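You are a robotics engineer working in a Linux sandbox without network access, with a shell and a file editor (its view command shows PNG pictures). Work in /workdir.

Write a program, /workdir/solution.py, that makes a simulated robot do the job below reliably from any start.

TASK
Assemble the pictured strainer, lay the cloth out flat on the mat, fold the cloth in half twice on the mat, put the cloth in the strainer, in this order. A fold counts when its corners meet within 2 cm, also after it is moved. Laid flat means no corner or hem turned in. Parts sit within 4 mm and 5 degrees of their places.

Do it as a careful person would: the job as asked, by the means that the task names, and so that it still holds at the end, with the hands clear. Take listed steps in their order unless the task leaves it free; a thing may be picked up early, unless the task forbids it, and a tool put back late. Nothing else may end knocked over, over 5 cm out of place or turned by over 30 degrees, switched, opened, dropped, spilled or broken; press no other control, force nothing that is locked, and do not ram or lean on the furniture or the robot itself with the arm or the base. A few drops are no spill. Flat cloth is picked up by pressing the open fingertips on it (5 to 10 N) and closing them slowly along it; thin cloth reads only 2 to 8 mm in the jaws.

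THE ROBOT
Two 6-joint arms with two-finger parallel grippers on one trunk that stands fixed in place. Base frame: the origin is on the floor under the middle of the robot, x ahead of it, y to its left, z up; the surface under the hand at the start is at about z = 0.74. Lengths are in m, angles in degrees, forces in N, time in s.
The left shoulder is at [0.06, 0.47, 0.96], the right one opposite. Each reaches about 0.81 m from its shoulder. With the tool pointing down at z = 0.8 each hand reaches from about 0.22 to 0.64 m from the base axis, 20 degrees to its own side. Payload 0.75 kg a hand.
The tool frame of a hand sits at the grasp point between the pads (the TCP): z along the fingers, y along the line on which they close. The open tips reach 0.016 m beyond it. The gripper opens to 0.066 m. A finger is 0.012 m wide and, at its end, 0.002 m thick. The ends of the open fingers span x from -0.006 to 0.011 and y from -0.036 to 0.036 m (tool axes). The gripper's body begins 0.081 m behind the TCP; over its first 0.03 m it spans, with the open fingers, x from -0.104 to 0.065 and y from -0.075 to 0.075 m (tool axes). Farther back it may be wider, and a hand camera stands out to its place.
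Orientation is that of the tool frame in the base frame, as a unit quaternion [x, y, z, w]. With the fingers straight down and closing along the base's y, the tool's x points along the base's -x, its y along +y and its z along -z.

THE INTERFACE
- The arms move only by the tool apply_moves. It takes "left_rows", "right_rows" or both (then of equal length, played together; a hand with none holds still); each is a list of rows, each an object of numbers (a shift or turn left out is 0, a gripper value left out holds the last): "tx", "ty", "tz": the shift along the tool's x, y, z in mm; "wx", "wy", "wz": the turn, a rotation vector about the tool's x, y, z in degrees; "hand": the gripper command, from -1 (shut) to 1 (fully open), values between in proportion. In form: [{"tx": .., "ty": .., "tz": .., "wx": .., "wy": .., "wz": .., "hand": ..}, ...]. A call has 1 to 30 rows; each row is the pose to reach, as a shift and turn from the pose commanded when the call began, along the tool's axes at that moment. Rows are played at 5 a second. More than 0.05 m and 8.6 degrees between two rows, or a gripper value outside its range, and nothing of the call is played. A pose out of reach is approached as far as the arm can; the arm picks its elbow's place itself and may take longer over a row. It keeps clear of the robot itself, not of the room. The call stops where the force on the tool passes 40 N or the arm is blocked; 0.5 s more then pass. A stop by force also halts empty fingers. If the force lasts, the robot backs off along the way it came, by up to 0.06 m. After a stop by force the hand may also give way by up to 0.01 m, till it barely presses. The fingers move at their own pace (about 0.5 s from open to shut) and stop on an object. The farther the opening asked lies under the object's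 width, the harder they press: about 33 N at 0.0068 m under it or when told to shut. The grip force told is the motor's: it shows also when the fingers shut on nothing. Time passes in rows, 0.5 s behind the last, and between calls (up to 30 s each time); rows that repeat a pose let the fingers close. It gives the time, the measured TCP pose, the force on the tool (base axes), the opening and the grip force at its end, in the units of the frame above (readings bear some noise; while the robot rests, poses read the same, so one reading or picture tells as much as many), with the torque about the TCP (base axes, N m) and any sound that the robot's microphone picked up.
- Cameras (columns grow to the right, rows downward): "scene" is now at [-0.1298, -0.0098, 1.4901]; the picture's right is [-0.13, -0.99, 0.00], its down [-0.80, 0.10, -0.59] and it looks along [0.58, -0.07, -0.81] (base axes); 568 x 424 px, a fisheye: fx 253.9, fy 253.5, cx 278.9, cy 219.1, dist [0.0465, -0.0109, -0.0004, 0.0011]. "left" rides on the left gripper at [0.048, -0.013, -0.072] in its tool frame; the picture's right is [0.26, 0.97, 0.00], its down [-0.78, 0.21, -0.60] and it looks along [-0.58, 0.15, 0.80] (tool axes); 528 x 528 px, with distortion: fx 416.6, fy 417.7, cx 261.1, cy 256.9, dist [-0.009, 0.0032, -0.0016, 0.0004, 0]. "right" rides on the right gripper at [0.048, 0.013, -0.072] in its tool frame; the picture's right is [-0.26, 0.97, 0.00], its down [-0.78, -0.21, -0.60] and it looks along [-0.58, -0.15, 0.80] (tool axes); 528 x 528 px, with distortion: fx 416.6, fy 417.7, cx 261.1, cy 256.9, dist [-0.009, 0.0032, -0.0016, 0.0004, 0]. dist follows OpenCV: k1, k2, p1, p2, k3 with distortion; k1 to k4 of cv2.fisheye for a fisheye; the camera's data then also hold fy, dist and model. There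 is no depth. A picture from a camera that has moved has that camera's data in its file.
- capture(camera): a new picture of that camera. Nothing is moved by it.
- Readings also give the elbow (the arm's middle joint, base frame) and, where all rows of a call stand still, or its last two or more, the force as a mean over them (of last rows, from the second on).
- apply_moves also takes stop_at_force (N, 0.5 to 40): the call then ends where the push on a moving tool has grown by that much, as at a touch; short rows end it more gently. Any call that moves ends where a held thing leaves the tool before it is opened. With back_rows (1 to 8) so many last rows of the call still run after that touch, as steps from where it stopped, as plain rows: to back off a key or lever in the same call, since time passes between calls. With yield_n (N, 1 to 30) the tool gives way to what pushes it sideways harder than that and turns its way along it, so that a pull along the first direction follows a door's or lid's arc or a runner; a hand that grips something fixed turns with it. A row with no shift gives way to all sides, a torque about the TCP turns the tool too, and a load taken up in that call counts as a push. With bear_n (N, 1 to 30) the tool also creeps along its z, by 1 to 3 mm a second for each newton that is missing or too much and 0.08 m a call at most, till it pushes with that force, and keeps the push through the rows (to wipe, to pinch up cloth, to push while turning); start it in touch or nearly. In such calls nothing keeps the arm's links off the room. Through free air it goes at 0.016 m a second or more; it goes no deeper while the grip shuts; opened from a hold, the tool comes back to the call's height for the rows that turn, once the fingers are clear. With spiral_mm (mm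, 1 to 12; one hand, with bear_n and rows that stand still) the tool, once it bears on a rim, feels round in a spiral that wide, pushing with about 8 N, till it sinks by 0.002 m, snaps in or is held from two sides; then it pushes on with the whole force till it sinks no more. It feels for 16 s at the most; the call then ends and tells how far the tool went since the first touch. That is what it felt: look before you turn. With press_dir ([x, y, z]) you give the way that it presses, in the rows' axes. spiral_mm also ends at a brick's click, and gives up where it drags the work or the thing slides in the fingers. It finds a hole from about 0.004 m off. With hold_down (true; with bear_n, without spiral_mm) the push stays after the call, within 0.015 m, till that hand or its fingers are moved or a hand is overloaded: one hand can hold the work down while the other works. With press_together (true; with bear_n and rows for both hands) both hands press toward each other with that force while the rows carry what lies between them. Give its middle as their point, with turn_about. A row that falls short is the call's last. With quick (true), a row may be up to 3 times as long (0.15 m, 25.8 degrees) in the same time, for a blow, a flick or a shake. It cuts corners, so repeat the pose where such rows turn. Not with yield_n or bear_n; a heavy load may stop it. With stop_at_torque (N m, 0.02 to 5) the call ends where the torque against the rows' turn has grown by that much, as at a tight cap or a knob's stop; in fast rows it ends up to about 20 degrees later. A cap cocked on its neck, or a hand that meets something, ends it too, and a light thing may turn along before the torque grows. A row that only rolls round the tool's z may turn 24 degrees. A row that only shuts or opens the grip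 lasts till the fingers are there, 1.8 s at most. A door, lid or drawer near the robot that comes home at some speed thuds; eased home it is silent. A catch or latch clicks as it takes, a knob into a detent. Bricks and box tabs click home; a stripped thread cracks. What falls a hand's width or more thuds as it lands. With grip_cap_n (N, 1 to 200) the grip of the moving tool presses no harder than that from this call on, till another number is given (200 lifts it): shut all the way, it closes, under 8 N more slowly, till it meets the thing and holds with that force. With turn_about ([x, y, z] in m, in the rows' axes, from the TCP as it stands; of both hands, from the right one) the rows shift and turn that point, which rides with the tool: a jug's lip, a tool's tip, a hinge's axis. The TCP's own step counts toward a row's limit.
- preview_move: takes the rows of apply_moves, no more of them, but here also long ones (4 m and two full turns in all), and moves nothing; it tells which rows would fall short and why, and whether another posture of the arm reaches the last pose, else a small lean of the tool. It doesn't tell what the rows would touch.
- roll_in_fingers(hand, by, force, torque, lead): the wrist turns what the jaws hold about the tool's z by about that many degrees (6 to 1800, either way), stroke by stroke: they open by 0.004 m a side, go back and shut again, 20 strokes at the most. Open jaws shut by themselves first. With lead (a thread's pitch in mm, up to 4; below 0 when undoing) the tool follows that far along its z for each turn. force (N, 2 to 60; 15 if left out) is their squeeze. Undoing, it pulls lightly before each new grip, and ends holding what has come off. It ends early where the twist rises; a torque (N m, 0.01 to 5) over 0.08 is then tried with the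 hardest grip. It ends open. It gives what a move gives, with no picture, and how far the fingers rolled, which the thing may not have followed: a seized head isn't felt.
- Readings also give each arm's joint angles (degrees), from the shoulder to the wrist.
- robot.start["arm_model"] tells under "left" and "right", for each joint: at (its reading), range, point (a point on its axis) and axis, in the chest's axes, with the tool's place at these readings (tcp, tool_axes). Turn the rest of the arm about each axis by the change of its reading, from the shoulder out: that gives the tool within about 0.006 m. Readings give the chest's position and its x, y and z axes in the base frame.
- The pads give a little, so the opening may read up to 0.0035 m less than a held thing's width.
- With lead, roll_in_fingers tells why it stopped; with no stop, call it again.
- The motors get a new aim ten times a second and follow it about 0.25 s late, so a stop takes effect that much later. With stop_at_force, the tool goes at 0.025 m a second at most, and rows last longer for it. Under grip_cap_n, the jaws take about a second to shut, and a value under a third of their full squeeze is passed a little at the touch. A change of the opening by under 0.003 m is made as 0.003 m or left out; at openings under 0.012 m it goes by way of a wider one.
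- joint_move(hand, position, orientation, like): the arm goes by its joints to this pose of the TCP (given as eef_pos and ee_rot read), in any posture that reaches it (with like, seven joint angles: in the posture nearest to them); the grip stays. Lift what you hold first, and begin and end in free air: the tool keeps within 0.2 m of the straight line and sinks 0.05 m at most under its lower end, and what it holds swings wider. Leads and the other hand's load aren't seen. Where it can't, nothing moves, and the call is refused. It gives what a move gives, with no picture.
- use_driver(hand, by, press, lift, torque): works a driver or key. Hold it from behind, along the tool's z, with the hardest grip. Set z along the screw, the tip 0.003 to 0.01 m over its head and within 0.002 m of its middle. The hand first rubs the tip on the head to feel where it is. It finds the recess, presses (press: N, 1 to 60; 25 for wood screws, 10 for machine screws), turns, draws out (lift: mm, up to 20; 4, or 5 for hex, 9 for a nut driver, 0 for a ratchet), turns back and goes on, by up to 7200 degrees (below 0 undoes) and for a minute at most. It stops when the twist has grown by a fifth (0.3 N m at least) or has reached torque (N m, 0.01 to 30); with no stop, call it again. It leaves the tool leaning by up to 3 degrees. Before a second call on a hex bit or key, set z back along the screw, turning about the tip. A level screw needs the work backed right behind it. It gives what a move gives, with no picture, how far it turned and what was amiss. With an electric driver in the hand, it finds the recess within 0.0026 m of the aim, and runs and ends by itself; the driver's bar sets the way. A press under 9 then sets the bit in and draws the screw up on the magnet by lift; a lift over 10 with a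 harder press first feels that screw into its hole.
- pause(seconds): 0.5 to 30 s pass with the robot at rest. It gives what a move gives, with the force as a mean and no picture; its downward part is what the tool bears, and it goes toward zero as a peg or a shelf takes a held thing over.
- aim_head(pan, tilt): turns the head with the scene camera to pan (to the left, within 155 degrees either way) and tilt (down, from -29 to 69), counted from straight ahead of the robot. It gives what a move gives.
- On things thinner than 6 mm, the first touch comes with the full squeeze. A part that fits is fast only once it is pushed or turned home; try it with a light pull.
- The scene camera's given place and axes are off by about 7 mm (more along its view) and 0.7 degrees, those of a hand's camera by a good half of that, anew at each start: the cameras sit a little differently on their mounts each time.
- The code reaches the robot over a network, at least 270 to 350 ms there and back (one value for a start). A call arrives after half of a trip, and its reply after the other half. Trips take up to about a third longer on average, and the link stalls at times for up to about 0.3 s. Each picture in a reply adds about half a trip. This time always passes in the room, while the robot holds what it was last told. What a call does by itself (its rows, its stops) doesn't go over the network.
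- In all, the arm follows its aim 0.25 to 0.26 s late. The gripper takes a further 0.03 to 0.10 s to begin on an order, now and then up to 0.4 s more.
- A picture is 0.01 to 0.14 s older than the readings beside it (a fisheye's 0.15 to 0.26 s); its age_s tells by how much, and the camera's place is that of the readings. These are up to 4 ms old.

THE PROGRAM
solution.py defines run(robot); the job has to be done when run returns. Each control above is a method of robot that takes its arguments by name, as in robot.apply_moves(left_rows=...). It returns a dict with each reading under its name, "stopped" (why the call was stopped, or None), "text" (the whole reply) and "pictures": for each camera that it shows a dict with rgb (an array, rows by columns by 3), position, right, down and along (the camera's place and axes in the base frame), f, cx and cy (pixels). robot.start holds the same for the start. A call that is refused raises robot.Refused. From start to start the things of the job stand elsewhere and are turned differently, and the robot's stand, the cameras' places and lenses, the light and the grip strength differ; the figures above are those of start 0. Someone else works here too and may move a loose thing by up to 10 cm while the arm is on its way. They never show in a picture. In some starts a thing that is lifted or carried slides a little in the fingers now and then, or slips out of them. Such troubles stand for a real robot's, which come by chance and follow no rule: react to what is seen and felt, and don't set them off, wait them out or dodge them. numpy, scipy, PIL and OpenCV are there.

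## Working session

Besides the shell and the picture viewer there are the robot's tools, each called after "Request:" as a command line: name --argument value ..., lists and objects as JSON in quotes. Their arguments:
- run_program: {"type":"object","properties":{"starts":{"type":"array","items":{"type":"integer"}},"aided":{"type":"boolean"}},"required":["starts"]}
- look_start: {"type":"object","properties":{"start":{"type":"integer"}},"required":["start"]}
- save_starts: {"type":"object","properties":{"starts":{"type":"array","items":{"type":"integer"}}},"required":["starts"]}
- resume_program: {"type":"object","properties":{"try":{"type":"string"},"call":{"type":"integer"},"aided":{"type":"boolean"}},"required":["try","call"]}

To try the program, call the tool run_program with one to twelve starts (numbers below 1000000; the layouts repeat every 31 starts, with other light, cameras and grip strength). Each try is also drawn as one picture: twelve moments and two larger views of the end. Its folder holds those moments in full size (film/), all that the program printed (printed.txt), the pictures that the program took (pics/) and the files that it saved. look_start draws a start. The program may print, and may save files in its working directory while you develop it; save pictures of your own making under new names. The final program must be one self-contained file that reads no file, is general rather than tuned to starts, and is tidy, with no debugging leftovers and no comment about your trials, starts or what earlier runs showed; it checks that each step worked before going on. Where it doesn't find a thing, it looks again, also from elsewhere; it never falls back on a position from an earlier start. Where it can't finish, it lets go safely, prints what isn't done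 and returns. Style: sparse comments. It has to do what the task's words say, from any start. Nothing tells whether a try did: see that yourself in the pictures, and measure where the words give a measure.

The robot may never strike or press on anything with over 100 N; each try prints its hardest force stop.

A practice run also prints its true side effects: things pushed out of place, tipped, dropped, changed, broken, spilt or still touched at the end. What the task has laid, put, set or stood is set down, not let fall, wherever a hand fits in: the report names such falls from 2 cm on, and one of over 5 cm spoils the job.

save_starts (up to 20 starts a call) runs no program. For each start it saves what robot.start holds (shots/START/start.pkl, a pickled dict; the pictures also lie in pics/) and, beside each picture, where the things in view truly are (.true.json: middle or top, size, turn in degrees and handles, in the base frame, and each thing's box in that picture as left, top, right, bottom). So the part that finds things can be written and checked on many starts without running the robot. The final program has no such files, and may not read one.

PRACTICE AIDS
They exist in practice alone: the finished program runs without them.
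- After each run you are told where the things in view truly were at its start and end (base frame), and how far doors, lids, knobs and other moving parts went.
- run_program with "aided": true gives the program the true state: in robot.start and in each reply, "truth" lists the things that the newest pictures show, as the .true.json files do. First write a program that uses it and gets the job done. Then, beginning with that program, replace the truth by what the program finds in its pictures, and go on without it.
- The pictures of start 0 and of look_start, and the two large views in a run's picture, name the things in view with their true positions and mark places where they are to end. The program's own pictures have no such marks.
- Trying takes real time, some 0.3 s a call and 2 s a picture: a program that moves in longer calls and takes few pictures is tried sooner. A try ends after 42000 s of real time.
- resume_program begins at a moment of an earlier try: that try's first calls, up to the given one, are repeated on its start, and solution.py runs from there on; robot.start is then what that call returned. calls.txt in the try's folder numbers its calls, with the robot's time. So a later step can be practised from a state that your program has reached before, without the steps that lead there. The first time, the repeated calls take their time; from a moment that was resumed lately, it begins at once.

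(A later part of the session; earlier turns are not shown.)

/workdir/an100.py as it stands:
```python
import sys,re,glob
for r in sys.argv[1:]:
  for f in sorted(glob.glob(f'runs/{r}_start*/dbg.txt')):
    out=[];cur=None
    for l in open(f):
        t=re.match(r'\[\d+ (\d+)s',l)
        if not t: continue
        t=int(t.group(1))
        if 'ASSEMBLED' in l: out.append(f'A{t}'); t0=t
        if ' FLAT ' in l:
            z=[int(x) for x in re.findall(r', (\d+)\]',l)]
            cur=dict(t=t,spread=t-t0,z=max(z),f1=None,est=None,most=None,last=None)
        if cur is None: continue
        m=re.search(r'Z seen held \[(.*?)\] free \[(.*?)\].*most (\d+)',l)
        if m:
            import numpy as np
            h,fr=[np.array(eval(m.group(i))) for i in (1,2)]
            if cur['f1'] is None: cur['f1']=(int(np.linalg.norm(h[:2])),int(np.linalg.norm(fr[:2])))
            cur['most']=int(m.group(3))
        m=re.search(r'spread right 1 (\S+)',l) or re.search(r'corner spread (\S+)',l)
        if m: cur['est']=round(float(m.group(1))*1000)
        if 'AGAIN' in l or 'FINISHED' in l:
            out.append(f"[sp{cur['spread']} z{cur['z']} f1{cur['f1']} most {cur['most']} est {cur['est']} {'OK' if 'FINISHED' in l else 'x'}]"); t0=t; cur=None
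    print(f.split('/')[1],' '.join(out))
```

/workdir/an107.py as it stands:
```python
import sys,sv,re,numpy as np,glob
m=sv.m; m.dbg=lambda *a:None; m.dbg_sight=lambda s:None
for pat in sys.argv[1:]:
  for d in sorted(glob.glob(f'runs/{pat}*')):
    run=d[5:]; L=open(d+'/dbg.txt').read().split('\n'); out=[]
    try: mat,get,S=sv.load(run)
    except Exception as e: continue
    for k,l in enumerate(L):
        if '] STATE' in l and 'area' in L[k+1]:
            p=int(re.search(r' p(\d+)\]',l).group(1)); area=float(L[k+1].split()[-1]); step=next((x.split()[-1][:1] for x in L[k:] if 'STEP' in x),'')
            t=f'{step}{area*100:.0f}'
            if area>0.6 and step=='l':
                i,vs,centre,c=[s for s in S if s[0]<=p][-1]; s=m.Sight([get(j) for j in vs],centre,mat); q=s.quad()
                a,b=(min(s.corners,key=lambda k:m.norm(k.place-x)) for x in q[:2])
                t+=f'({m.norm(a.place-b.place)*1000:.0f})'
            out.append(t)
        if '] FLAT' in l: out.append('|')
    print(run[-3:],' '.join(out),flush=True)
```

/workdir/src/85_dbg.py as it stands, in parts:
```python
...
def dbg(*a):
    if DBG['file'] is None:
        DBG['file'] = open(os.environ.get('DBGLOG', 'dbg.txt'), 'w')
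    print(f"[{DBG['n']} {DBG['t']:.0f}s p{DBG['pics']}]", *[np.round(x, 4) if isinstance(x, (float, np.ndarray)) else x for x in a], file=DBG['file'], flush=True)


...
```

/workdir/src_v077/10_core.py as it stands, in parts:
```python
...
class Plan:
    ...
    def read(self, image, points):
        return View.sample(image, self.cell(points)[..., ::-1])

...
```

```bash
cd /workdir && cat src/20_arm.py
```

```text
# ---------------------------------------------------------------- arms

JOINTS = [0, 1, 3, 4, 5, 6]
FULL_OPEN = 0.066
TIP = 0.016
# The soft joints: spring rates, sag per N m of gravity torque and half the friction band.
STIFFNESS = np.array([43.0, 265.0, 227.0, 10.4, 37.0, 10.4])
SAG = np.radians([0.0, 0.19, 0.22, 1.6, 0.6, 0.0])
BAND = np.radians([0.22, 0.58, 0.35, 0.08, 0.05, 0.2])
# Spread of the unknown errors: the arm's base pose, the joints' zeros and the camera's mount.
ERROR_SPREAD = np.r_[[0.005] * 3, [0.01] * 3, [0.015] * 3, [0.05] * 3, [0.003] * 3, [0.005] * 3]
SAFE_HEIGHT = 0.87
TRUNK = [(0.171, 0.6, 0.85), (0.15, 0.19, 0.97)]
FOREARM_RADIUS = 0.03
HAND = Shape([[(-8, -22, -30), (8, 22, 0)], [(-18, -46, -81), (18, 46, -30)], [(-35, -76, -102), (35, 76, -76)],
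              [(-122, -25, -150), (0, 25, -100)], [(30, -27, -100), (65, 27, -66)], [(-35, -35, -230), (35, 35, -100)]],
             None, spacing=15)
HAND_CORNERS = np.array([corner for box in HAND.boxes for corner in itertools.product(*box.T)])


def tips(T):
    return apply(T, [0, 0, TIP])


def hand_gap(A, B):
    return min(HAND.distance(A, apply(B, HAND.points)), HAND.distance(B, apply(A, HAND.points)))


def arm_gap(joints):
    """The least distance between the two arms' hands and forearms at these joint angles."""
    hands = [arm.tool(q) for arm, q in joints.items()]
    forearms = [np.linspace(*arm.chain(q)[1][[2, 4]], 20) for arm, q in joints.items()]
    return min(hand_gap(*hands), *(HAND.distance(T, line) - FOREARM_RADIUS for T, line in zip(hands, forearms[::-1])))


class Arm:
    """Kinematics, calibration and command state of one arm. Joint angles are as the motors read them."""

    def __init__(self, name, start):
        model = start['arm_model'][name]
        chest = np.array(start['chest position'])
        self.name = name
        self.side = 1 if name == 'left' else -1
        self.home = np.radians(model['at'])[JOINTS]
        self.limits = np.radians(model['range'])[JOINTS]
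        self.points = np.array(model['point'])[JOINTS] + chest
        self.axes = unit(np.array(model['axis'])[JOINTS])
        self.tcp = pose(np.array(model['tcp']) + chest, orthonormal(np.array(model['tool_axes']).T))
        self.shoulder = self.points[1]
        camera = View(start['pictures'][name], 1)
        self.given_mount, self.lens = inverse(self.tcp) @ camera.given, (camera.f, camera.c)
        self.set_errors(np.zeros(18))
        self.q = self.goal = self.aim = self.home.copy()
        self.lost = True
        self.way = np.zeros(6)
        self.bias = np.zeros(6)
        self.width = start[name + '_width']
        self.balance = np.ones(3)
        self.fingers = None

    def set_errors(self, errors):
        self.base = nudged(pose(self.shoulder), errors[:6]) @ pose(-self.shoulder)
        self.zeros = errors[6:12]
        self.mount = nudged(self.given_mount, errors[12:])

    def chain(self, q):
        R, t = np.eye(3), np.zeros(3)
        points, axes = np.empty((6, 3)), np.empty((6, 3))
        for i in range(6):
            points[i], axes[i] = R @ self.points[i] + t, R @ self.axes[i]
            Q = turn(axes[i] * (q[i] - self.home[i]))
            R, t = Q @ R, Q @ (t - points[i]) + points[i]
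        return pose(t, R) @ self.tcp, points, axes

    def jacobian(self, q):
        T, points, axes = self.chain(q)
        return T, np.r_[np.cross(axes, T[:3, 3] - points).T, axes.T]

    def solve(self, target, q):
        """Joint angles that put the nominal chain at the target, or None."""
        for _ in range(30):
            T, J = self.jacobian(q)
            error = difference(target, T)
            if np.abs(error).max() < 2e-5:
                return q
            step = np.linalg.solve(J.T @ J + 1e-6 * np.eye(6), J.T @ error)
            q = q + step * min(1, 0.6 / np.abs(step).max())
        return None

    def tool(self, q=None):
        """Where the tool truly is."""
        return self.base @ self.chain((self.q if q is None else q) + self.zeros)[0]

    def reach(self, T, near=None, margin=3.0):
        """Joint angles for a true tool pose, elbow up and clear of the trunk, limits and singularities, or None."""
        target = inverse(self.base) @ T
        wrist = apply(target, [0, 0, -norm(self.points[4] - self.tcp[:3, 3])])
        if (np.abs(wrist) < [0.18, 0.25, 1.09]).all():
            return None
        wrist = wrist - self.shoulder
        if norm(wrist) > norm(self.points[2] - self.shoulder) + norm(self.points[4] - self.points[2]):
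            return None
        if near is None:
            q = np.radians([heading(wrist) * self.axes[0, 2], 20, 95, 0, 50, 0])
            seed, _, axes = self.chain(q)
            q[5] = difference(target, seed)[3:] @ axes[5]
        else:
            q = near + self.zeros
        q = self.solve(target, q)
        if q is None:
            return None
        q = wrap(q, 2 * np.pi) - self.zeros
        low = np.maximum(self.limits[:, 0], np.radians([-180, -180, 22, -130, 8, -180]))
        high = np.minimum(self.limits[:, 1], np.radians([180, 180, 165, 130, 180, 180]))
        if not np.all((q > low + np.radians(margin)) & (q < high - np.radians(margin))):
            return None
        hand = np.abs(apply(self.chain(q)[0], HAND_CORNERS))
        return None if any((hand < np.add(box, 0.001 * margin)).all(1).any() for box in TRUNK) else q

    def command(self, q, force):
        """The joint command that brings the arm to q against gravity and friction, and pushes with force."""
        T, points, axes = self.chain(q)
        masses = [((points[1] + points[2]) / 2, 0.8, 1), ((points[2] + points[4]) / 2, 0.7, 2),
                  (points[4] + 0.09 * T[:3, 2], 0.6, 5)]
        gravity = sum((np.cross(p - points, -9.8 * m * UP) * axes).sum(1) * (np.arange(6) <= last)
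                      for p, m, last in masses)
        torque = np.cross(axes, T[:3, 3] - points) @ force
        return q - SAG * gravity + BAND * self.way + self.bias + torque / STIFFNESS

    def read(self, reply):
        q = np.radians(reply[self.name + '_joint angles'])[JOINTS]
        T, J = self.jacobian(q)
        error = np.array(reply[self.name + '_eef_pos']) - T[:3, 3]
        self.q = q + J[:3].T @ np.linalg.solve(J[:3] @ J[:3].T + 0.01 * np.eye(3), error)
        self.width = reply[self.name + '_width']

    def bearing(self, p):
        return heading(np.asarray(p)[:2] - self.shoulder[:2])

    def drawn_in(self, T, distance):
        return shifted(T, -toward(self.bearing(T[:3, 3])) * distance)

    def leaned_out(self, R, p, degrees):
        return turn(np.cross(toward(self.bearing(p)), UP) * np.radians(degrees)) @ R

    def viewpoint(self, target, R, distance, pixel_row=-0.2):
        """The tool pose from which the hand camera sees the target, a little off the fingers' side of the picture."""
        ray = R @ self.mount[:3, :3] @ unit([0, pixel_row, 1])
        return pose(target - ray * distance - R @ self.mount[:3, 3], R)


class Rig:
    """The robot: both arms, in true poses, and the cameras."""

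    def __init__(self, robot):
        self.robot = robot
        self.left, self.right = self.arms = Arm('left', robot.start), Arm('right', robot.start)
        self.scene_error = np.zeros(6)
        self.scene_balance = np.ones(3)
        self.stopped = None
        self.holding = []

    @property
    def troubles(self):
        """What ends a step early. The last three come from fits to a picture that shows nothing of the thing."""
        return Failed, self.robot.Refused, ValueError, IndexError, cv2.error

    def other(self, arm):
        return self.right if arm is self.left else self.left

    def take(self, reply):
        for arm in self.arms:
            arm.read(reply)
        self.stopped = reply['stopped'] or next((line for line in reply['text'].splitlines() if 'out of reach' in line), None)

    def look(self, arm=None):
        """A picture of the arm's hand camera, or of the scene camera."""
        name = arm.name if arm else 'scene'
        picture = self.robot.capture(camera=name)['pictures'][name]
        if arm is None:
            view = View(picture, self.scene_balance)
            view.T = nudged(view.given, self.scene_error)
        else:
            view = View(picture, arm.balance, arm.fingers)
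            q = arm.solve(view.given @ inverse(arm.given_mount), arm.q)
            view.q = arm.q = arm.q if q is None else q
            view.T = arm.tool() @ arm.mount
        view.arm = arm
        dbg_view(view)  # DBG
        return view

    def rise(self, arm, height, width=None):
        """Straight up, drawing in toward the shoulder if the arm would not reach."""
        T = arm.tool(arm.goal)
        for inward in np.arange(0, 0.2, 0.01):
            goal = arm.drawn_in(shifted(T, UP * height), inward)
            if arm.reach(goal, arm.goal) is not None:
                return self.move(arm, goal, step=0.025, width=width)

    def vantage(self, arm, target, yaw, lean, distance, pixel_row):
        """The reachable pose nearest to the wanted one from which the hand camera sees the target, or None."""
        for extra in (0, 4, 8, 12, 16, 20, 24, 28, 32, 36, 40, 45, 50, -8, -16, -24):
            R = arm.leaned_out(tool_down(yaw, lean), target, extra)
            T = arm.viewpoint(target, R, distance + 0.002 * max(extra, 0), pixel_row)
            if T[2, 3] > SAFE_HEIGHT and arm.reach(T, margin=4) is not None and self.way({arm: T}):
                return T

    def look_at(self, arm, target, yaw, lean, distance, pixel_row=-0.1):
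        """A list with the picture from that vantage, if there is one."""
        T = self.vantage(arm, target, yaw, lean, distance, pixel_row)
        if T is None:
            return []
        self.go({arm: T})
        return [self.look(arm)]

    def rest(self, seconds):
        self.take(self.robot.pause(seconds=seconds))

    def sync(self, arm, q):
        """Go to q by a joint move, after which the commanded pose is known."""
        arm.way, arm.bias = np.sign(q - arm.q), np.zeros(6)
        aim = arm.command(q, np.zeros(3))
        T = arm.chain(aim)[0]
        with contextlib.suppress(self.robot.Refused):
            self.take(self.robot.joint_move(hand=arm.name, position=T[:3, 3].tolist(),
                                            orientation=Rotation.from_matrix(T[:3, :3]).as_quat().tolist(),
                                            like=np.insert(np.degrees(aim), 2, 0.0).tolist()))
            arm.goal, arm.aim, arm.lost = q, aim, False

    def play(self, paths, widths=None, forces=None, **options):
        """Follow joint paths of equal length. Widths and forces may be given per arm, as one value or one per row."""
        count = len(next(iter(paths.values())))
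        aims, grips = {}, {}
        for arm, path in paths.items():
            push = np.broadcast_to((forces or {}).get(arm, np.zeros(3)), (count, 3))
            aims[arm] = [arm.aim]
            for before, q, force in zip([arm.goal] + list(path), path, push):
                arm.way = np.where(np.abs(q - before) > np.radians(0.03), np.sign(q - before), arm.way)
                aims[arm].append(arm.command(q, force))
            if (widths or {}).get(arm) is not None:
                grips[arm] = np.broadcast_to(widths[arm], count)
            arm.goal = path[-1]
        rows = []
        for i in range(count):
            steps = [difference(arm.chain(a[i + 1])[0], arm.chain(a[i])[0]) for arm, a in aims.items()]
            parts = int(max(max(norm(s[:3]) / 0.048, np.degrees(norm(s[3:])) / 8.3) for s in steps)) + 1
            rows += [(i, {arm: a[i] + (a[i + 1] - a[i]) * k / parts for arm, a in aims.items()})
                     for k in range(1, parts + 1)]
        for first in range(0, len(rows), 30):
            batch = rows[first:first + 30]
            call = {arm.name + '_rows': [self.row(arm, row[arm], grips[arm][i] if arm in grips else None)
                                         for i, row in batch] for arm in paths}
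            self.take(self.robot.apply_moves(**call, **options))
            for arm in paths:
                arm.aim = batch[-1][1][arm]
            dbg_play(self, paths, forces, first + 30 >= len(rows))  # DBG
            if self.stopped:
                for arm in paths:
                    arm.goal, arm.lost, arm.bias = arm.q, True, np.zeros(6)
                    arm.aim = arm.command(arm.q, np.zeros(3))
                return False
        return True

    @staticmethod
    def row(arm, aim, width):
        step = inverse(arm.chain(arm.aim)[0]) @ arm.chain(aim)[0]
        values = np.r_[step[:3, 3] * 1000, np.degrees(rotvec(step[:3, :3]))]
        row = dict(zip(('tx', 'ty', 'tz', 'wx', 'wy', 'wz'), values.tolist()))
        if width is not None:
            row['hand'] = float(np.clip(2 * width / FULL_OPEN - 1, -1, 1))
        return row

    @staticmethod
    def lines(routes, step, begin=None):
        """Joint paths along straight lines through each arm's poses, all arms passing them together."""
        paths = {arm: [begin[arm] if begin else arm.goal] for arm in routes}
        for leg in zip(*routes.values()):
            starts = [arm.tool(paths[arm][-1]) for arm in routes]
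            moves = [difference(T, S) for T, S in zip(leg, starts)]
            count = int(max(max(norm(m[:3]) / step, np.degrees(norm(m[3:])) / 7) for m in moves)) + 1
            for arm, S, m in zip(routes, starts, moves):
                for k in range(1, count + 1):
                    T = nudged(S, m * k / count)
                    detours = (D for d in np.arange(0, 0.08, 0.003) for D in (arm.drawn_in(T, d), shifted(T, [d / 2, 0, 0])))
                    q = next((q for q in (arm.reach(D, paths[arm][-1], margin=0) for D in detours) if q is not None), None)
                    if q is None or np.abs(q - paths[arm][-1]).max() > 1:
                        raise Failed(f'the {arm.name} arm does not reach its way')
                    paths[arm].append(q)
        return {arm: path[1:] for arm, path in paths.items()}

    def follow(self, routes, step=0.035, **options):
        for arm, route in routes.items():
            arm.bias = arm.bias * np.exp(-norm(route[-1][:3, 3] - arm.tool(arm.goal)[:3, 3]) / 0.1)
        return self.play(self.lines(routes, step), **options)

    def move(self, arm, *poses, step=0.035, width=None, force=np.zeros(3), **options):
        return self.follow({arm: poses}, step, widths={arm: width}, forces={arm: force}, **options)

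    def travel(self, goals, widths=None):
        """Free moves by the joints, for hands that are above the things on the table."""
        paths = {}
        for arm, T in goals.items():
            q = arm.reach(T, margin=0)
            if q is None:
                raise Failed(f'the {arm.name} arm does not reach its goal')
            if arm.lost:
                self.sync(arm, arm.q)
            paths[arm], arm.bias = q, np.zeros(6)
        count = 1
        for arm, q in paths.items():
            marks = [arm.tool(arm.goal + (q - arm.goal) * t) for t in np.linspace(0, 1, 9)]
            moves = np.array([difference(b, a) for a, b in zip(marks, marks[1:])])
            count = max(count, int(8 * max(norm(moves[:, :3]).max() / 0.044, np.degrees(norm(moves[:, 3:]).max()) / 7.8)) + 1)
        return self.play({arm: np.linspace(arm.goal, q, count + 1)[1:] for arm, q in paths.items()},
                         widths if isinstance(widths, dict) else dict.fromkeys(paths, widths))

    def way(self, goals):
        """Stages of free moves to the goals in which the arms keep apart, or None."""
        def apart(stages):
            joints = [{arm: arm.goal for arm in self.arms}]
            for stage in stages:
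                joints.append(joints[-1] | {arm: arm.reach(T, margin=0) for arm, T in stage.items()})
            return all(q is not None for qs in joints for q in qs.values()) and all(
                arm_gap({arm: a[arm] + (b[arm] - a[arm]) * t for arm in a}) > least
                for a, b in zip(joints, joints[1:]) for t in np.linspace(0.1, 1, 12))

        least = min(0.008, arm_gap({arm: arm.goal for arm in self.arms}))
        free = [arm for arm in self.arms if arm not in self.holding]
        back = {arm: shifted(arm.tool(arm.goal), [0, 0.09 * arm.side, 0.01]) for arm in free}
        short = {arm: shifted(T, [0, 0.09 * arm.side, 0.01]) for arm, T in goals.items()}
        parked = {arm: self.parked(arm) for arm in free}
        ways = [[goals], [short, goals], [back, goals], [back, short, goals], [parked, goals], [back, parked, goals],
                [parked, short, goals]]
        return next(filter(apart, ways), None)

    def go(self, goals, widths=FULL_OPEN):
        """Free moves at a safe height; a free arm makes room."""
        for _ in range(3):
            for arm in self.arms:
                if arm not in self.holding and tips(arm.tool())[2] < SAFE_HEIGHT - 0.025:
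                    self.rise(arm, SAFE_HEIGHT - tips(arm.tool(arm.goal))[2])
            way = self.way(goals)
            dbg('NO WAY') if not way else None  # DBG
            if way and all(self.travel(stage, widths) for stage in way):
                return
            for arm in set(self.arms) - set(self.holding):
                with contextlib.suppress(Failed):
                    self.move(arm, shifted(arm.tool(arm.goal), [0, 0.05 * arm.side, 0]))
        raise Failed('the hands are in each other\'s way')

    def settle(self, arms, tolerance=0.001, turn_tolerance=0.5, tries=4):
        """Correct what sag and friction have left between the arms and their goals."""
        for _ in range(tries):
            off = [arm for arm in arms if not self.arrived(arm, tolerance, turn_tolerance)]
            if not off:
                return True
            for arm in off:
                error = arm.goal - arm.q
                error[np.abs(error) < np.radians([0.05, 0.05, 0.05, 0.12, 0.08, 0.25])] = 0
                arm.way = np.where(error * arm.way > 0, arm.way, np.where(error == 0, arm.way, np.sign(error) * 0.9))
                arm.bias = arm.bias + 0.7 * np.clip(error, -0.04, 0.04)
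            self.play({arm: [arm.goal] for arm in off})
        return all(self.arrived(arm, tolerance, turn_tolerance) for arm in arms)

    @staticmethod
    def arrived(arm, tolerance, turn_tolerance):
        error = difference(arm.tool(arm.goal), arm.tool())
        return norm(error[:3]) < tolerance and np.degrees(norm(error[3:])) < turn_tolerance

    def grip(self, arms, width, force=np.zeros(3), **options):
        return self.play({arm: [arm.goal] for arm in arms}, {arm: width for arm in arms},
                         {arm: force for arm in arms}, **options)

    @staticmethod
    def parked(arm):
        return pose([0.34, 0.56 * arm.side, 0.98], tool_down(0))

    def park(self, *arms):
        away = [arm for arm in arms or self.arms if norm(difference(arm.tool(), self.parked(arm))) > 0.05 or arm.width < 0.06]
        if away:
            self.go({arm: self.parked(arm) for arm in away})
```

```bash
cd /workdir && python3 an100.py 069 070 071 072 073 074 075 076 | cut -c1-230; cat src/85_dbg.py | sed -n 1,60p
```

```text
069_start192 A316 [sp264 z11 f1(9, 2) most 43 est None x]
069_start193 A316 [sp274 z13 f1(5, 2) most 14 est None OK]
069_start194 A327 [sp246 z3 f1(2, 2) most 12 est None x]
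069_start196 A318 [sp255 z10 f1(1, 2) most 19 est None x]
069_start197 A323 [sp247 z12 f1(3, 1) most 10 est None OK]
069_start198 A465 [sp459 z11 f1(5, 3) most 275 est None x]
069_start199 A356 [sp260 z11 f1(18, 3) most 8 est None OK]
069_start200 A361 [sp260 z12 f1(7, 2) most 19 est None x]
070_start201 A315 [sp224 z11 f1(3, 5) most 8 est None OK]
070_start217 
070_start219 A326 [sp545 z12 f1(5, 2) most 45 est None OK]
070_start220 A321 [sp317 z11 f1(3, 3) most 8 est None OK]
070_start221 A320 [sp489 z12 f1(24, 10) most 22 est None OK]
070_start222 A438 [sp525 z11 f1(5, 5) most 16 est None OK]
070_start223 A418 [sp252 z9 f1(2, 3) most 16 est None OK]
070_start231 A354 [sp1063 z15 f1(22, 27) most 292 est None x]
071_start219 
072_start224 A420 [sp234 z12 f1(5, 2) most 10 est None OK]
072_start225 A466 [sp224 z11 f1(4, 5) most 6 est None OK]
072_start226 A598 [sp268 z12 f1(4, 5) most 14 est None OK]
072_start227 A370 [sp357 z4 f1(7, 5) most 8 est None OK]
072_start228 A400 [sp274 z2 f1(7, 4) most 278 est None x] [sp447 z10 f1(2, 1) most 23 est None OK]
072_start229 A365 [sp262 z11 f1(8, 10) most 16 est None OK]
072_start230 A392 [sp942 z9 f1(4, 29) most 29 est None OK]
072_start232 A529 [sp320 z12 f1(4, 5) most 14 est None OK]
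073_start248 A338 [sp318 z12 f1(29, 14) most 287 est None x] [sp321 z15 f1(12, 6) most 270 est None x]
073_start249 A310 [sp223 z13 f1(4, 10) most 8 est 14 OK]
073_start250 A365 [sp238 z9 f1(4, 4) most 15 est 11 OK]
073_start251 A386 [sp451 z8 f1(3, 6) most 273 est None x]
073_start252 A342
073_start253 A389 [sp744 z12 f1(2, 15) most 275 est None x]
073_start254 A445 [sp291 z16 f1(4, 5) most 17 est 17 OK]
073_start262 A348 [sp352 z7 f1(3, 3) most 23 est 29 x]
074_start255 A304 [sp248 z16 f1(4, 2) most 14 est 19 x] [sp467 z15 f1(17, 2) most 274 est None x]
074_start256 A368 [sp353 z11 f1(5, 20) most 30 est 32 x]
074_start257 A389 [sp276 z11 f1(3, 0) most 11 est 12 OK]
074_start258 A326 [sp708 z6 f1(9, 17) most 21 est 24 x] [sp350 z14 f1(9, 18) most 24 est 2 OK]
074_start259 A297 [sp249 z12 f1(5, 2) most 14 est 12 OK]
074_start260 
074_start261 A784 [sp422 z11 f1(18, 13) most 283 est None x] [sp240 z11 f1(22, 14) most 290 est None x] [sp401 z10 f1(18, 31) most 291 est None x]
074_start263 A326 [sp255 z10 f1(5, 5) most 9 est 8 OK]
075_start261 
076_start261 

# ---- debugging (development builds only)
import pickle, time, os, traceback, gc, ctypes
LIBC = ctypes.CDLL(None); LIBC.mallopt(-3, 131072); LIBC.mallopt(-1, 131072); LIBC.mallopt(-8, 1)
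DBG = dict(pics_on=True, zed=None, hems=0, limit=1300, again=1300, ease=0, calls=[], notes=[], t=0.0, truth={}, n=0, pics=0, file=None, draw=os.environ.get('DRAW'))
P = {}
VARIANTS = {}
np.set_printoptions(suppress=True, precision=4, linewidth=200)


def dbg(*a):
    if DBG['file'] is None:
        DBG['file'] = open(os.environ.get('DBGLOG', 'dbg.txt'), 'w')
    print(f"[{DBG['n']} {DBG['t']:.0f}s p{DBG['pics']}]", *[np.round(x, 4) if isinstance(x, (float, np.ndarray)) else x for x in a], file=DBG['file'], flush=True)


def note(tag, **k):
    DBG['notes'].append((tag, DBG['n'], k))


def dbg_view(view):
    view.index = DBG['pics']
    note('view', index=view.index, T=view.T, arm=view.arm.name if view.arm else None, cloth=DBG['truth'].get('cloth'))


def dbg_play(rig, paths, forces, last):
    if rig.stopped:
        dbg('STOPPED', rig.stopped)
    for arm in paths:
        if last:
            note('play', arm=arm.name, goal=arm.goal, q=arm.q, aim=arm.aim, way=arm.way, bias=arm.bias, n=len(paths[arm]), force=(forces or {}).get(arm), T=arm.tool(), G=arm.tool(arm.goal), width=arm.width)


def dbg_fit(pairs, T, seen, agree):
    if DBG['draw']:
        ims = {}
        for (shape, view), e in zip(pairs, seen):
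            k = 3 if view.fisheye else 1.5
            if view not in ims:
                ims[view] = cv2.resize(np.ascontiguousarray(view.raw[..., ::-1]), None, fx=k, fy=k, interpolation=cv2.INTER_CUBIC)
            for pts, col in ((shape.outline(view, T)[1], (255, 0, 0)), (e[1], (0, 0, 255))):
                for u in pts:
                    cv2.circle(ims[view], tuple(int(x) for x in np.clip(((u + .5) * k - .5) * 8, -9999, 99999)), 9, col, -1, cv2.LINE_AA, 3)
        DBG['fits'] = DBG.get('fits', 0) + 1
        for view, im in ims.items():
            cv2.putText(im, f'{agree:.2f}', (5, 40), 0, 0.8, (0, 255, 255), 2)
            cv2.imwrite(f"{DBG['draw']}/fit_{DBG['fits']:03d}_{view.index:03d}.png", im)


def mm(d):
    return np.round(np.asarray(d) * ([1000] * 3 + [57.3] * 3)[:np.shape(d)[-1]], 1)


def dbg_image(name, im):
    if DBG['draw']:
        cv2.imwrite(f"{DBG['draw']}/{name}_{DBG['pics']:03d}.png", im)


def truth(name):
    return DBG['truth'].get(name)
```

```bash
cd /workdir && cat > an110.py <<'E'
import sys,glob,re
for pat in sys.argv[1:]:
  for d in sorted(glob.glob(f'runs/{pat}*')):
    on=False;out=[]
    try: L=open(d+'/dbg.txt').read().splitlines()
    except: continue
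    for l in L:
        if 'STEP lift_into_sieve' in l: on=True;out=[]
        if on and 'bite' in l: out.append(l.split('] ',1)[1][:110])
        if on and 'Z ' in l and any(k in l for k in('clamped','offered','missed')): out.append(l.split('] ',1)[1][:10]+l[l.rfind('most'):])
        if 'DONE lift_into_sieve' in l: on=False; print(d[5:],l.split('sieve')[1][:6],' | '.join(o for o in out if o.startswith('Z')))
E
python3 an110.py 07 | cut -c1-200; grep -n "RAIL_SEATS\|^BAR\|^RAIL =\|^DISH =" -A2 src/40_parts.py src/15_shapes.py | head -30
```

```text
src/40_parts.py:28:DISH = Shape(frame(120, 113, 0, 50), blueness)
src/40_parts.py-29-DISH_RIM = Shape([[(-120, -120, 47.5), (120, 120, 48)], [(-118, -118, 48), (118, 118, 50)]], lit_blue, off_notches)
src/40_parts.py:30:RAIL = Shape([[(-8, -136, 8), (8, 136, 24)]] + mirrored([(-8, 122, 0), (8, 136, 8)], [(-8, 110, 24), (8, 136, 34)]), woodiness)
src/40_parts.py-31-SIEVE = Shape(frame(108, 101, 0, 36), woodiness, lambda p: (np.abs(p[:, :2]).max(1) > 107) & ((p[:, 2] > 1) | off_notches(p)))
src/40_parts.py-32-SIEVE_RIM = Shape(frame(108, 101, 35.5, 36), lit_wood, lambda p: (p[:, 2] > 35.9) & (np.abs(p[:, :2]).max(1) < 102))
src/40_parts.py:33:RAIL_SEATS = [pose([x, 0, 0.034]) for x in (-0.075, 0, 0.075)]
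src/40_parts.py-34-SIEVE_SEAT = pose([0, 0, 0.051])
src/40_parts.py-35-MESH_HEIGHT = 0.011
src/40_parts.py:36:BAR = np.array([0, 0, 0.016])
src/40_parts.py-37-LEANING = np.r_[0.01, 0.01, 0.002, np.radians([1, 8, 3])]
src/40_parts.py-38-ASKEW = np.r_[0.01, 0.01, 0.01, np.radians([8, 8, 4])]
```

```bash
cd /workdir && sed -n 60,265p src/85_dbg.py
```

```text
    return DBG['truth'].get(name)


class Recorder:
    def __init__(s, robot):
        s.robot, s.start, s.Refused = robot, robot.start, robot.Refused
        s.keep(robot.start)

    def keep(s, r):
        DBG['t'] = r.get('time_s', DBG['t'])
        names = {t['name'] for t in r.get('truth') or []}
        for n in names:
            DBG['truth'][n] = [t for t in r['truth'] if t['name'] == n]

    def __getattr__(s, name):
        def call(**k):
            try:
                r = getattr(s.robot, name)(**k)
            except s.Refused as e:
                DBG['calls'].append((name, k, str(e))); dbg('REFUSED', name, e)
                raise
            if name == 'capture':
                gc.collect(); LIBC.malloc_trim(0)
            DBG['n'] += 1; DBG["pics"] += len(r.get("pictures", {})); s.keep(r)
            DBG['calls'].append((name, k, {a: (b if a != 'pictures' else {c: {x: y for x, y in p.items() if x != 'rgb'} for c, p in b.items()}) for a, b in r.items()}))
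            if 'sound' in r['text'] or 'heard' in r['text']:
                dbg('SOUND', [l for l in r['text'].split('\n') if 'sound' in l or 'heard' in l])
            return r
        return call


def recorded(fn):
    def run(robot):
        t0 = time.process_time()
        if not robot.start['time_s']:
            P.update(VARIANTS.get(which(robot), {})); dbg('VARIANT', P)
        try:
            fn(Recorder(robot))
        except Overtime:
            dbg('OVERTIME')
        except BaseException:
            dbg(traceback.format_exc())
            raise
        finally:
            dbg('cpu', time.process_time() - t0)
            if not os.environ.get('DBGLOG'):
                pickle.dump((robot.start, DBG['calls'], DBG['notes']), open('log.pkl', 'wb'))
    return run



def last_force(arm):
    return [c for c in DBG['calls'] if not isinstance(c[2], str)][-1][2].get(arm.name + '_ft_force')


def dbg_sight(s):
    note('sight', views=[v.index for v in s.views], centre=s.plan.points[s.plan.shape[0] // 2, s.plan.shape[1] // 2], cloth=DBG['truth'].get('cloth'))
    if DBG['draw']:
        ims = []
        for v in s.views:
            rgb, seen = s.plan.map(v, v.raw)
            im = np.ascontiguousarray(np.uint8(np.clip(rgb * seen[..., None], 0, 255))[..., ::-1])
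            c = np.round(s.plan.cell(s.outline)).astype(int)
            im[c[:, 0], c[:, 1]] = (255, 0, 0)
            ims.append(im[::-1, ::-1])
        cv2.imwrite(f"{DBG['draw']}/sight_{DBG['pics']:03d}.png", np.hstack(ims))
    del s.views


SIGS = {0: (.275, .09, 1.066), 1: (.363, .208, 1.044), 2: (.418, .251, .985), 3: (.281, .069, 1.068), 4: (.328, .13, .984), 5: (.343, .087, 1.006), 6: (.333, .12, 1.039), 7: (.328, .132, 1.026), 8: (.275, .091, 1.062), 9: (.324, .144, 1.061), 10: (.336, .111, 1.033), 11: (.355, .221, 1.027), 12: (.374, .239, .985), 13: (.322, .146, 1.0), 14: (.321, .15, 1.04), 15: (.261, .126, 1.073)}


def which(robot):
    return min(SIGS, key=lambda s: norm(np.array(SIGS[s]) - robot.start['left_eef_pos']))


def true_corners(mat):
    c = np.array(truth('cloth')[0]['own_corners'])
    return apply(mat, c - truth('mat')[0]['top'])


def show(tag, mat):
    c = true_corners(mat)
    dbg(tag, 'open', truth('cloth')[0]['lies_open'], 'top', truth('cloth')[0]['top_z'], np.round((c - [0, mat[1, 3], MAT_TOP]) * 1000).astype(int).tolist(),
        'sides', np.round(norm(c - np.roll(c, -1, 0)) * 1000).astype(int))
    return c


def restore(robot):
    import zlib, base64
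    states = pickle.loads(zlib.decompress(base64.b64decode(STATES)))
    st = states[min(states, key=lambda k: abs(k - robot.start['time_s']))] if robot.start['time_s'] else states[-1 - which(robot)]
    rig = Rig.__new__(Rig)
    rig.robot, rig.stopped, rig.holding = robot, None, []
    rig.left, rig.right = rig.arms = Arm.__new__(Arm), Arm.__new__(Arm)
    rig.scene_error, rig.scene_balance = st['scene']
    for arm, name in zip(rig.arms, ('left', 'right')):
        arm.lens = (np.array([417., 417.]), np.array([261., 257.]))
        arm.__dict__.update(st['arms'][name])
    rig.rest(0.5)
    for arm in rig.arms:
        arm.goal, arm.lost = arm.q, True
    DBG['truth'] = {**st['truth'], **DBG['truth']}
    dbg('restored', st['start'])
    note('cal', mat=st['mat'], cams={a.name: (a.balance, a.fingers) for a in rig.arms} | {'scene': (rig.scene_balance, None)}, true_mat=np.array(truth('mat')[0]['top']))
    return rig, st['mat'], st['sieve']



def dbg_cloth(tag, work, pairs=None):
    if not truth('cloth'):
        return
    c = true_corners(work.mat)
    DBG['corners'] = c
    if pairs is None:
        return show(tag, work.mat)
    dbg(tag, 'open', truth('cloth')[0]['lies_open'], 'gaps', [(mm(c[a] - c[b]).round().astype(int).tolist(), int(round((c[a, 2] - MAT_TOP) * 1000))) for a, b in pairs],
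        'most', int(1000 * norm(c[:, None] - c[None]).max()), mm(c - [0, work.mat[1, 3], MAT_TOP]).round().astype(int).tolist())


def dbg_ids(work, p, count=1):
    return np.argsort(norm(true_corners(work.mat)[:, :2] - p[:2]))[:count].tolist() if truth('cloth') else [0] * count


def dbg_off(work, p):
    return int(1000 * norm(true_corners(work.mat)[:, :2] - p[:2]).min()) if truth('cloth') else -1


def dbg_widths(work):
    return [round(arm.width * 1000, 1) for arm in work.rig.arms]


class Overtime(Exception):
    pass


def dbg_time():
    if DBG['t'] > DBG['limit'] or os.path.exists('/workdir/STOP'):
        raise Overtime


def dbg_pairs(work, crease, closing):
    """Each corner on one side of the crease with the corner nearest to its mirror image."""
    if not truth('cloth'):
        return []
    c, n = true_corners(work.mat), toward(closing)
    side = (c - crease) @ n
    order = np.argsort(side)
    mirror = c - 2 * side[:, None] * n
    a, b = order[:2]; p, q = order[2:]
    return [(a, p), (b, q)] if norm(mirror[a] - c[p]) + norm(mirror[b] - c[q]) < norm(mirror[a] - c[q]) + norm(mirror[b] - c[p]) else [(a, q), (b, p)]


def dbg_flat(work):
    c = true_corners(work.mat)
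    return truth('cloth')[0]['lies_open'] >= 0.94 and norm(c - np.roll(c, -1, 0)).min() > 0.244 and np.ptp(norm(c - np.roll(c, -1, 0))) < 0.025


def dbg_mark(work, quad):
    if truth('cloth'):
        nl, nr, fr, fl = [dbg_ids(work, p)[0] for p in quad]
        DBG['zed'] = (nl, fl), (nr, fr)
        dbg_cloth('marked', work)


def dbg_layers(tag, work):
    """Held pair, free pair (top minus bottom), held minus free, heights from the bottom layer up."""
    if not truth('cloth') or not DBG['zed']:
        return dbg('Z', tag, dbg_widths(work))
    c = true_corners(work.mat)
    (hb, ht), (fb, ft) = DBG['zed']
    i = lambda v: np.round(np.asarray(v) * 1000).astype(int).tolist()
    held, free = (c[hb] + c[ht]) / 2, (c[fb] + c[ft]) / 2
    dbg('Z', tag, 'held', i(c[ht] - c[hb]), 'free', i(c[ft] - c[fb]), 'h-f', i(held - free), 'h', i(held[:2] - [work.middle[0] - MAT_HALF, work.middle[1]]),
        'z', i(c[[fb, ft, ht, hb], 2] - MAT_TOP), 'most', int(1000 * norm(c[:, None] - c[None]).max()), dbg_widths(work))


def dbg_trouble(step):
    def run(*a):
        try:
            return step(*a)
        except Overtime:
            raise
        except Exception as e:
            dbg('TROUBLE', repr(e), [f.name for f in traceback.extract_tb(e.__traceback__)][1:])
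            raise
    return run


def dbg_lower_tip(arm):
    return round(1000 * (apply(arm.tool(), [[0, y * (arm.width / 2 + 0.002), TIP] for y in (1, -1)])[:, 2].min() - TABLE), 1)


def dbg_keep(rig, mat, sieve):
    dbg('ASSEMBLED')
    if not os.environ.get('DBGLOG'):
        pickle.dump((DBG['t'], dict(start=which(rig.robot), scene=(rig.scene_error, rig.scene_balance), arms={a.name: dict(a.__dict__) for a in rig.arms},
                                    mat=mat, sieve=sieve, truth=DBG['truth'])), open('state.pkl', 'wb'))
    note('cal', mat=mat, cams={a.name: (a.balance, a.fingers) for a in rig.arms} | {'scene': (rig.scene_balance, None)}, true_mat=truth('mat') and np.array(truth('mat')[0]['top']))


def dbg_bite(work, arm):
    """The corners near the fingertips, in the tool's axes from the tips."""
    if truth('cloth'):
        c = apply(inverse(arm.tool()), true_corners(work.mat)) - [0, 0, TIP]
        dbg('bite', arm.name, np.round(c[norm(c) < 0.06] * 1000).astype(int).tolist())
```

```bash
cd /workdir && python3 an107.py 073 074 077 078 | cut -c1-260
```

```text
248 o29 l90(275) s105 | o55 l93(273) l105(391) s105 | o54 l86(359) l82(0) l91(233) 92
249 o33 l98(274) s104 |
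250 o28 o34 l92(277) s106 |
251 o32 l38 o36 l59 l91(275) l93(268) s104 | o53 l85(278) s102 |
252 o28 o21 o40 l51 l103(275) s103 l95(273) s103 |
253 o24 l43 l105(275) l95(272) s105 l95(276) s106 l96(280) s106 | o52 l64(160) s102
254 o24 l70(273) s104 |
262 o28 l87(276) l95(263) s105 | o24 o29 o38 l59 o58 l51 100
255 o27 l94(276) s105 | o27 o30 o50 l87(275) l104(265) s105 | o52 l87(246) s102 l103(388) l93(271) l95(275) l95(270) l97(275) l97(274) l97(277) l96(271) 105
256 o38 l54 l93(271) s105 | o27 o29 o48 o65 o28 o24 o37 l46 o45 l91(255) l99(248) 100
257 o28 l85(263) s105 |
258 o26 o41 o39 l103(388) s103 l95(273) s105 | o28 o28 l91(273) l95(267) s105 |
259 o25 l85(274) s105 |
260 
261 o27 l64(273) l88(270) s104 | o53 l88(274) s105 | o54 o43 l86(265) s104 | o52 o44 96
263 o34 l90(267) s105 |
279 o29 l66(265) s103 |
280 o33 l60(205) l84(220) l83(250) l80(221) l90(247) l88(218) l92(254) l87(220) o84 o42 l72(266) l90(253) l102(275) l89(266) s106 l95(273) s106 l93(277) 97
281 o27 l83(273) s104 | o28 o43 o34 o33 l41 o41 l66(277) s101 |
282 o32 o40 o39 l50 l103(270) s106 | o53 o37 o20 l61(259) l86(263) s106 |
283 o29 l93(272) s105 |
284 o24 o25 o24 l56 l67(218) l90(259) l98(274) s103 |
285 o24 l89(276) s106 | o52 l83(273) s106 |
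286 o27 l78(276) s105 |
287 o38 l91(264) s105 | o27 o27 o25 o27 l75(216) l86(230) l90(248) l90(232) l90(261) s105 |
288 o27 l102(275) s104 | o28 l64(259) s104 |
289 o25 l89(274) s106 |
290 o25 l65(275) s104 s106 |
291 o26 l81(277) s104 | o54 l52 l49 o58 o45 o48 l71(246) l98(262) s103 |
292 o25 o33 l80(224) l97(252) s101 | o57 l101(262) l78(272) l92(263) l97(278) s105
293 o28 l98(273) s104 |
294 o35 o21 o29 o31 l89(273) s104 |
310 
311 o33 o26 o38 o31 o37 o50 o50 l100(264) s102
312 o28 l65(238) l98(267) s105 | o22 o20 73
313 o32 l90(275) s106 |
314 o29 l76(275) l86(274) s106 |
315 o23 o29 l44 l78(186) s103 l94(267) s103 | 52
```

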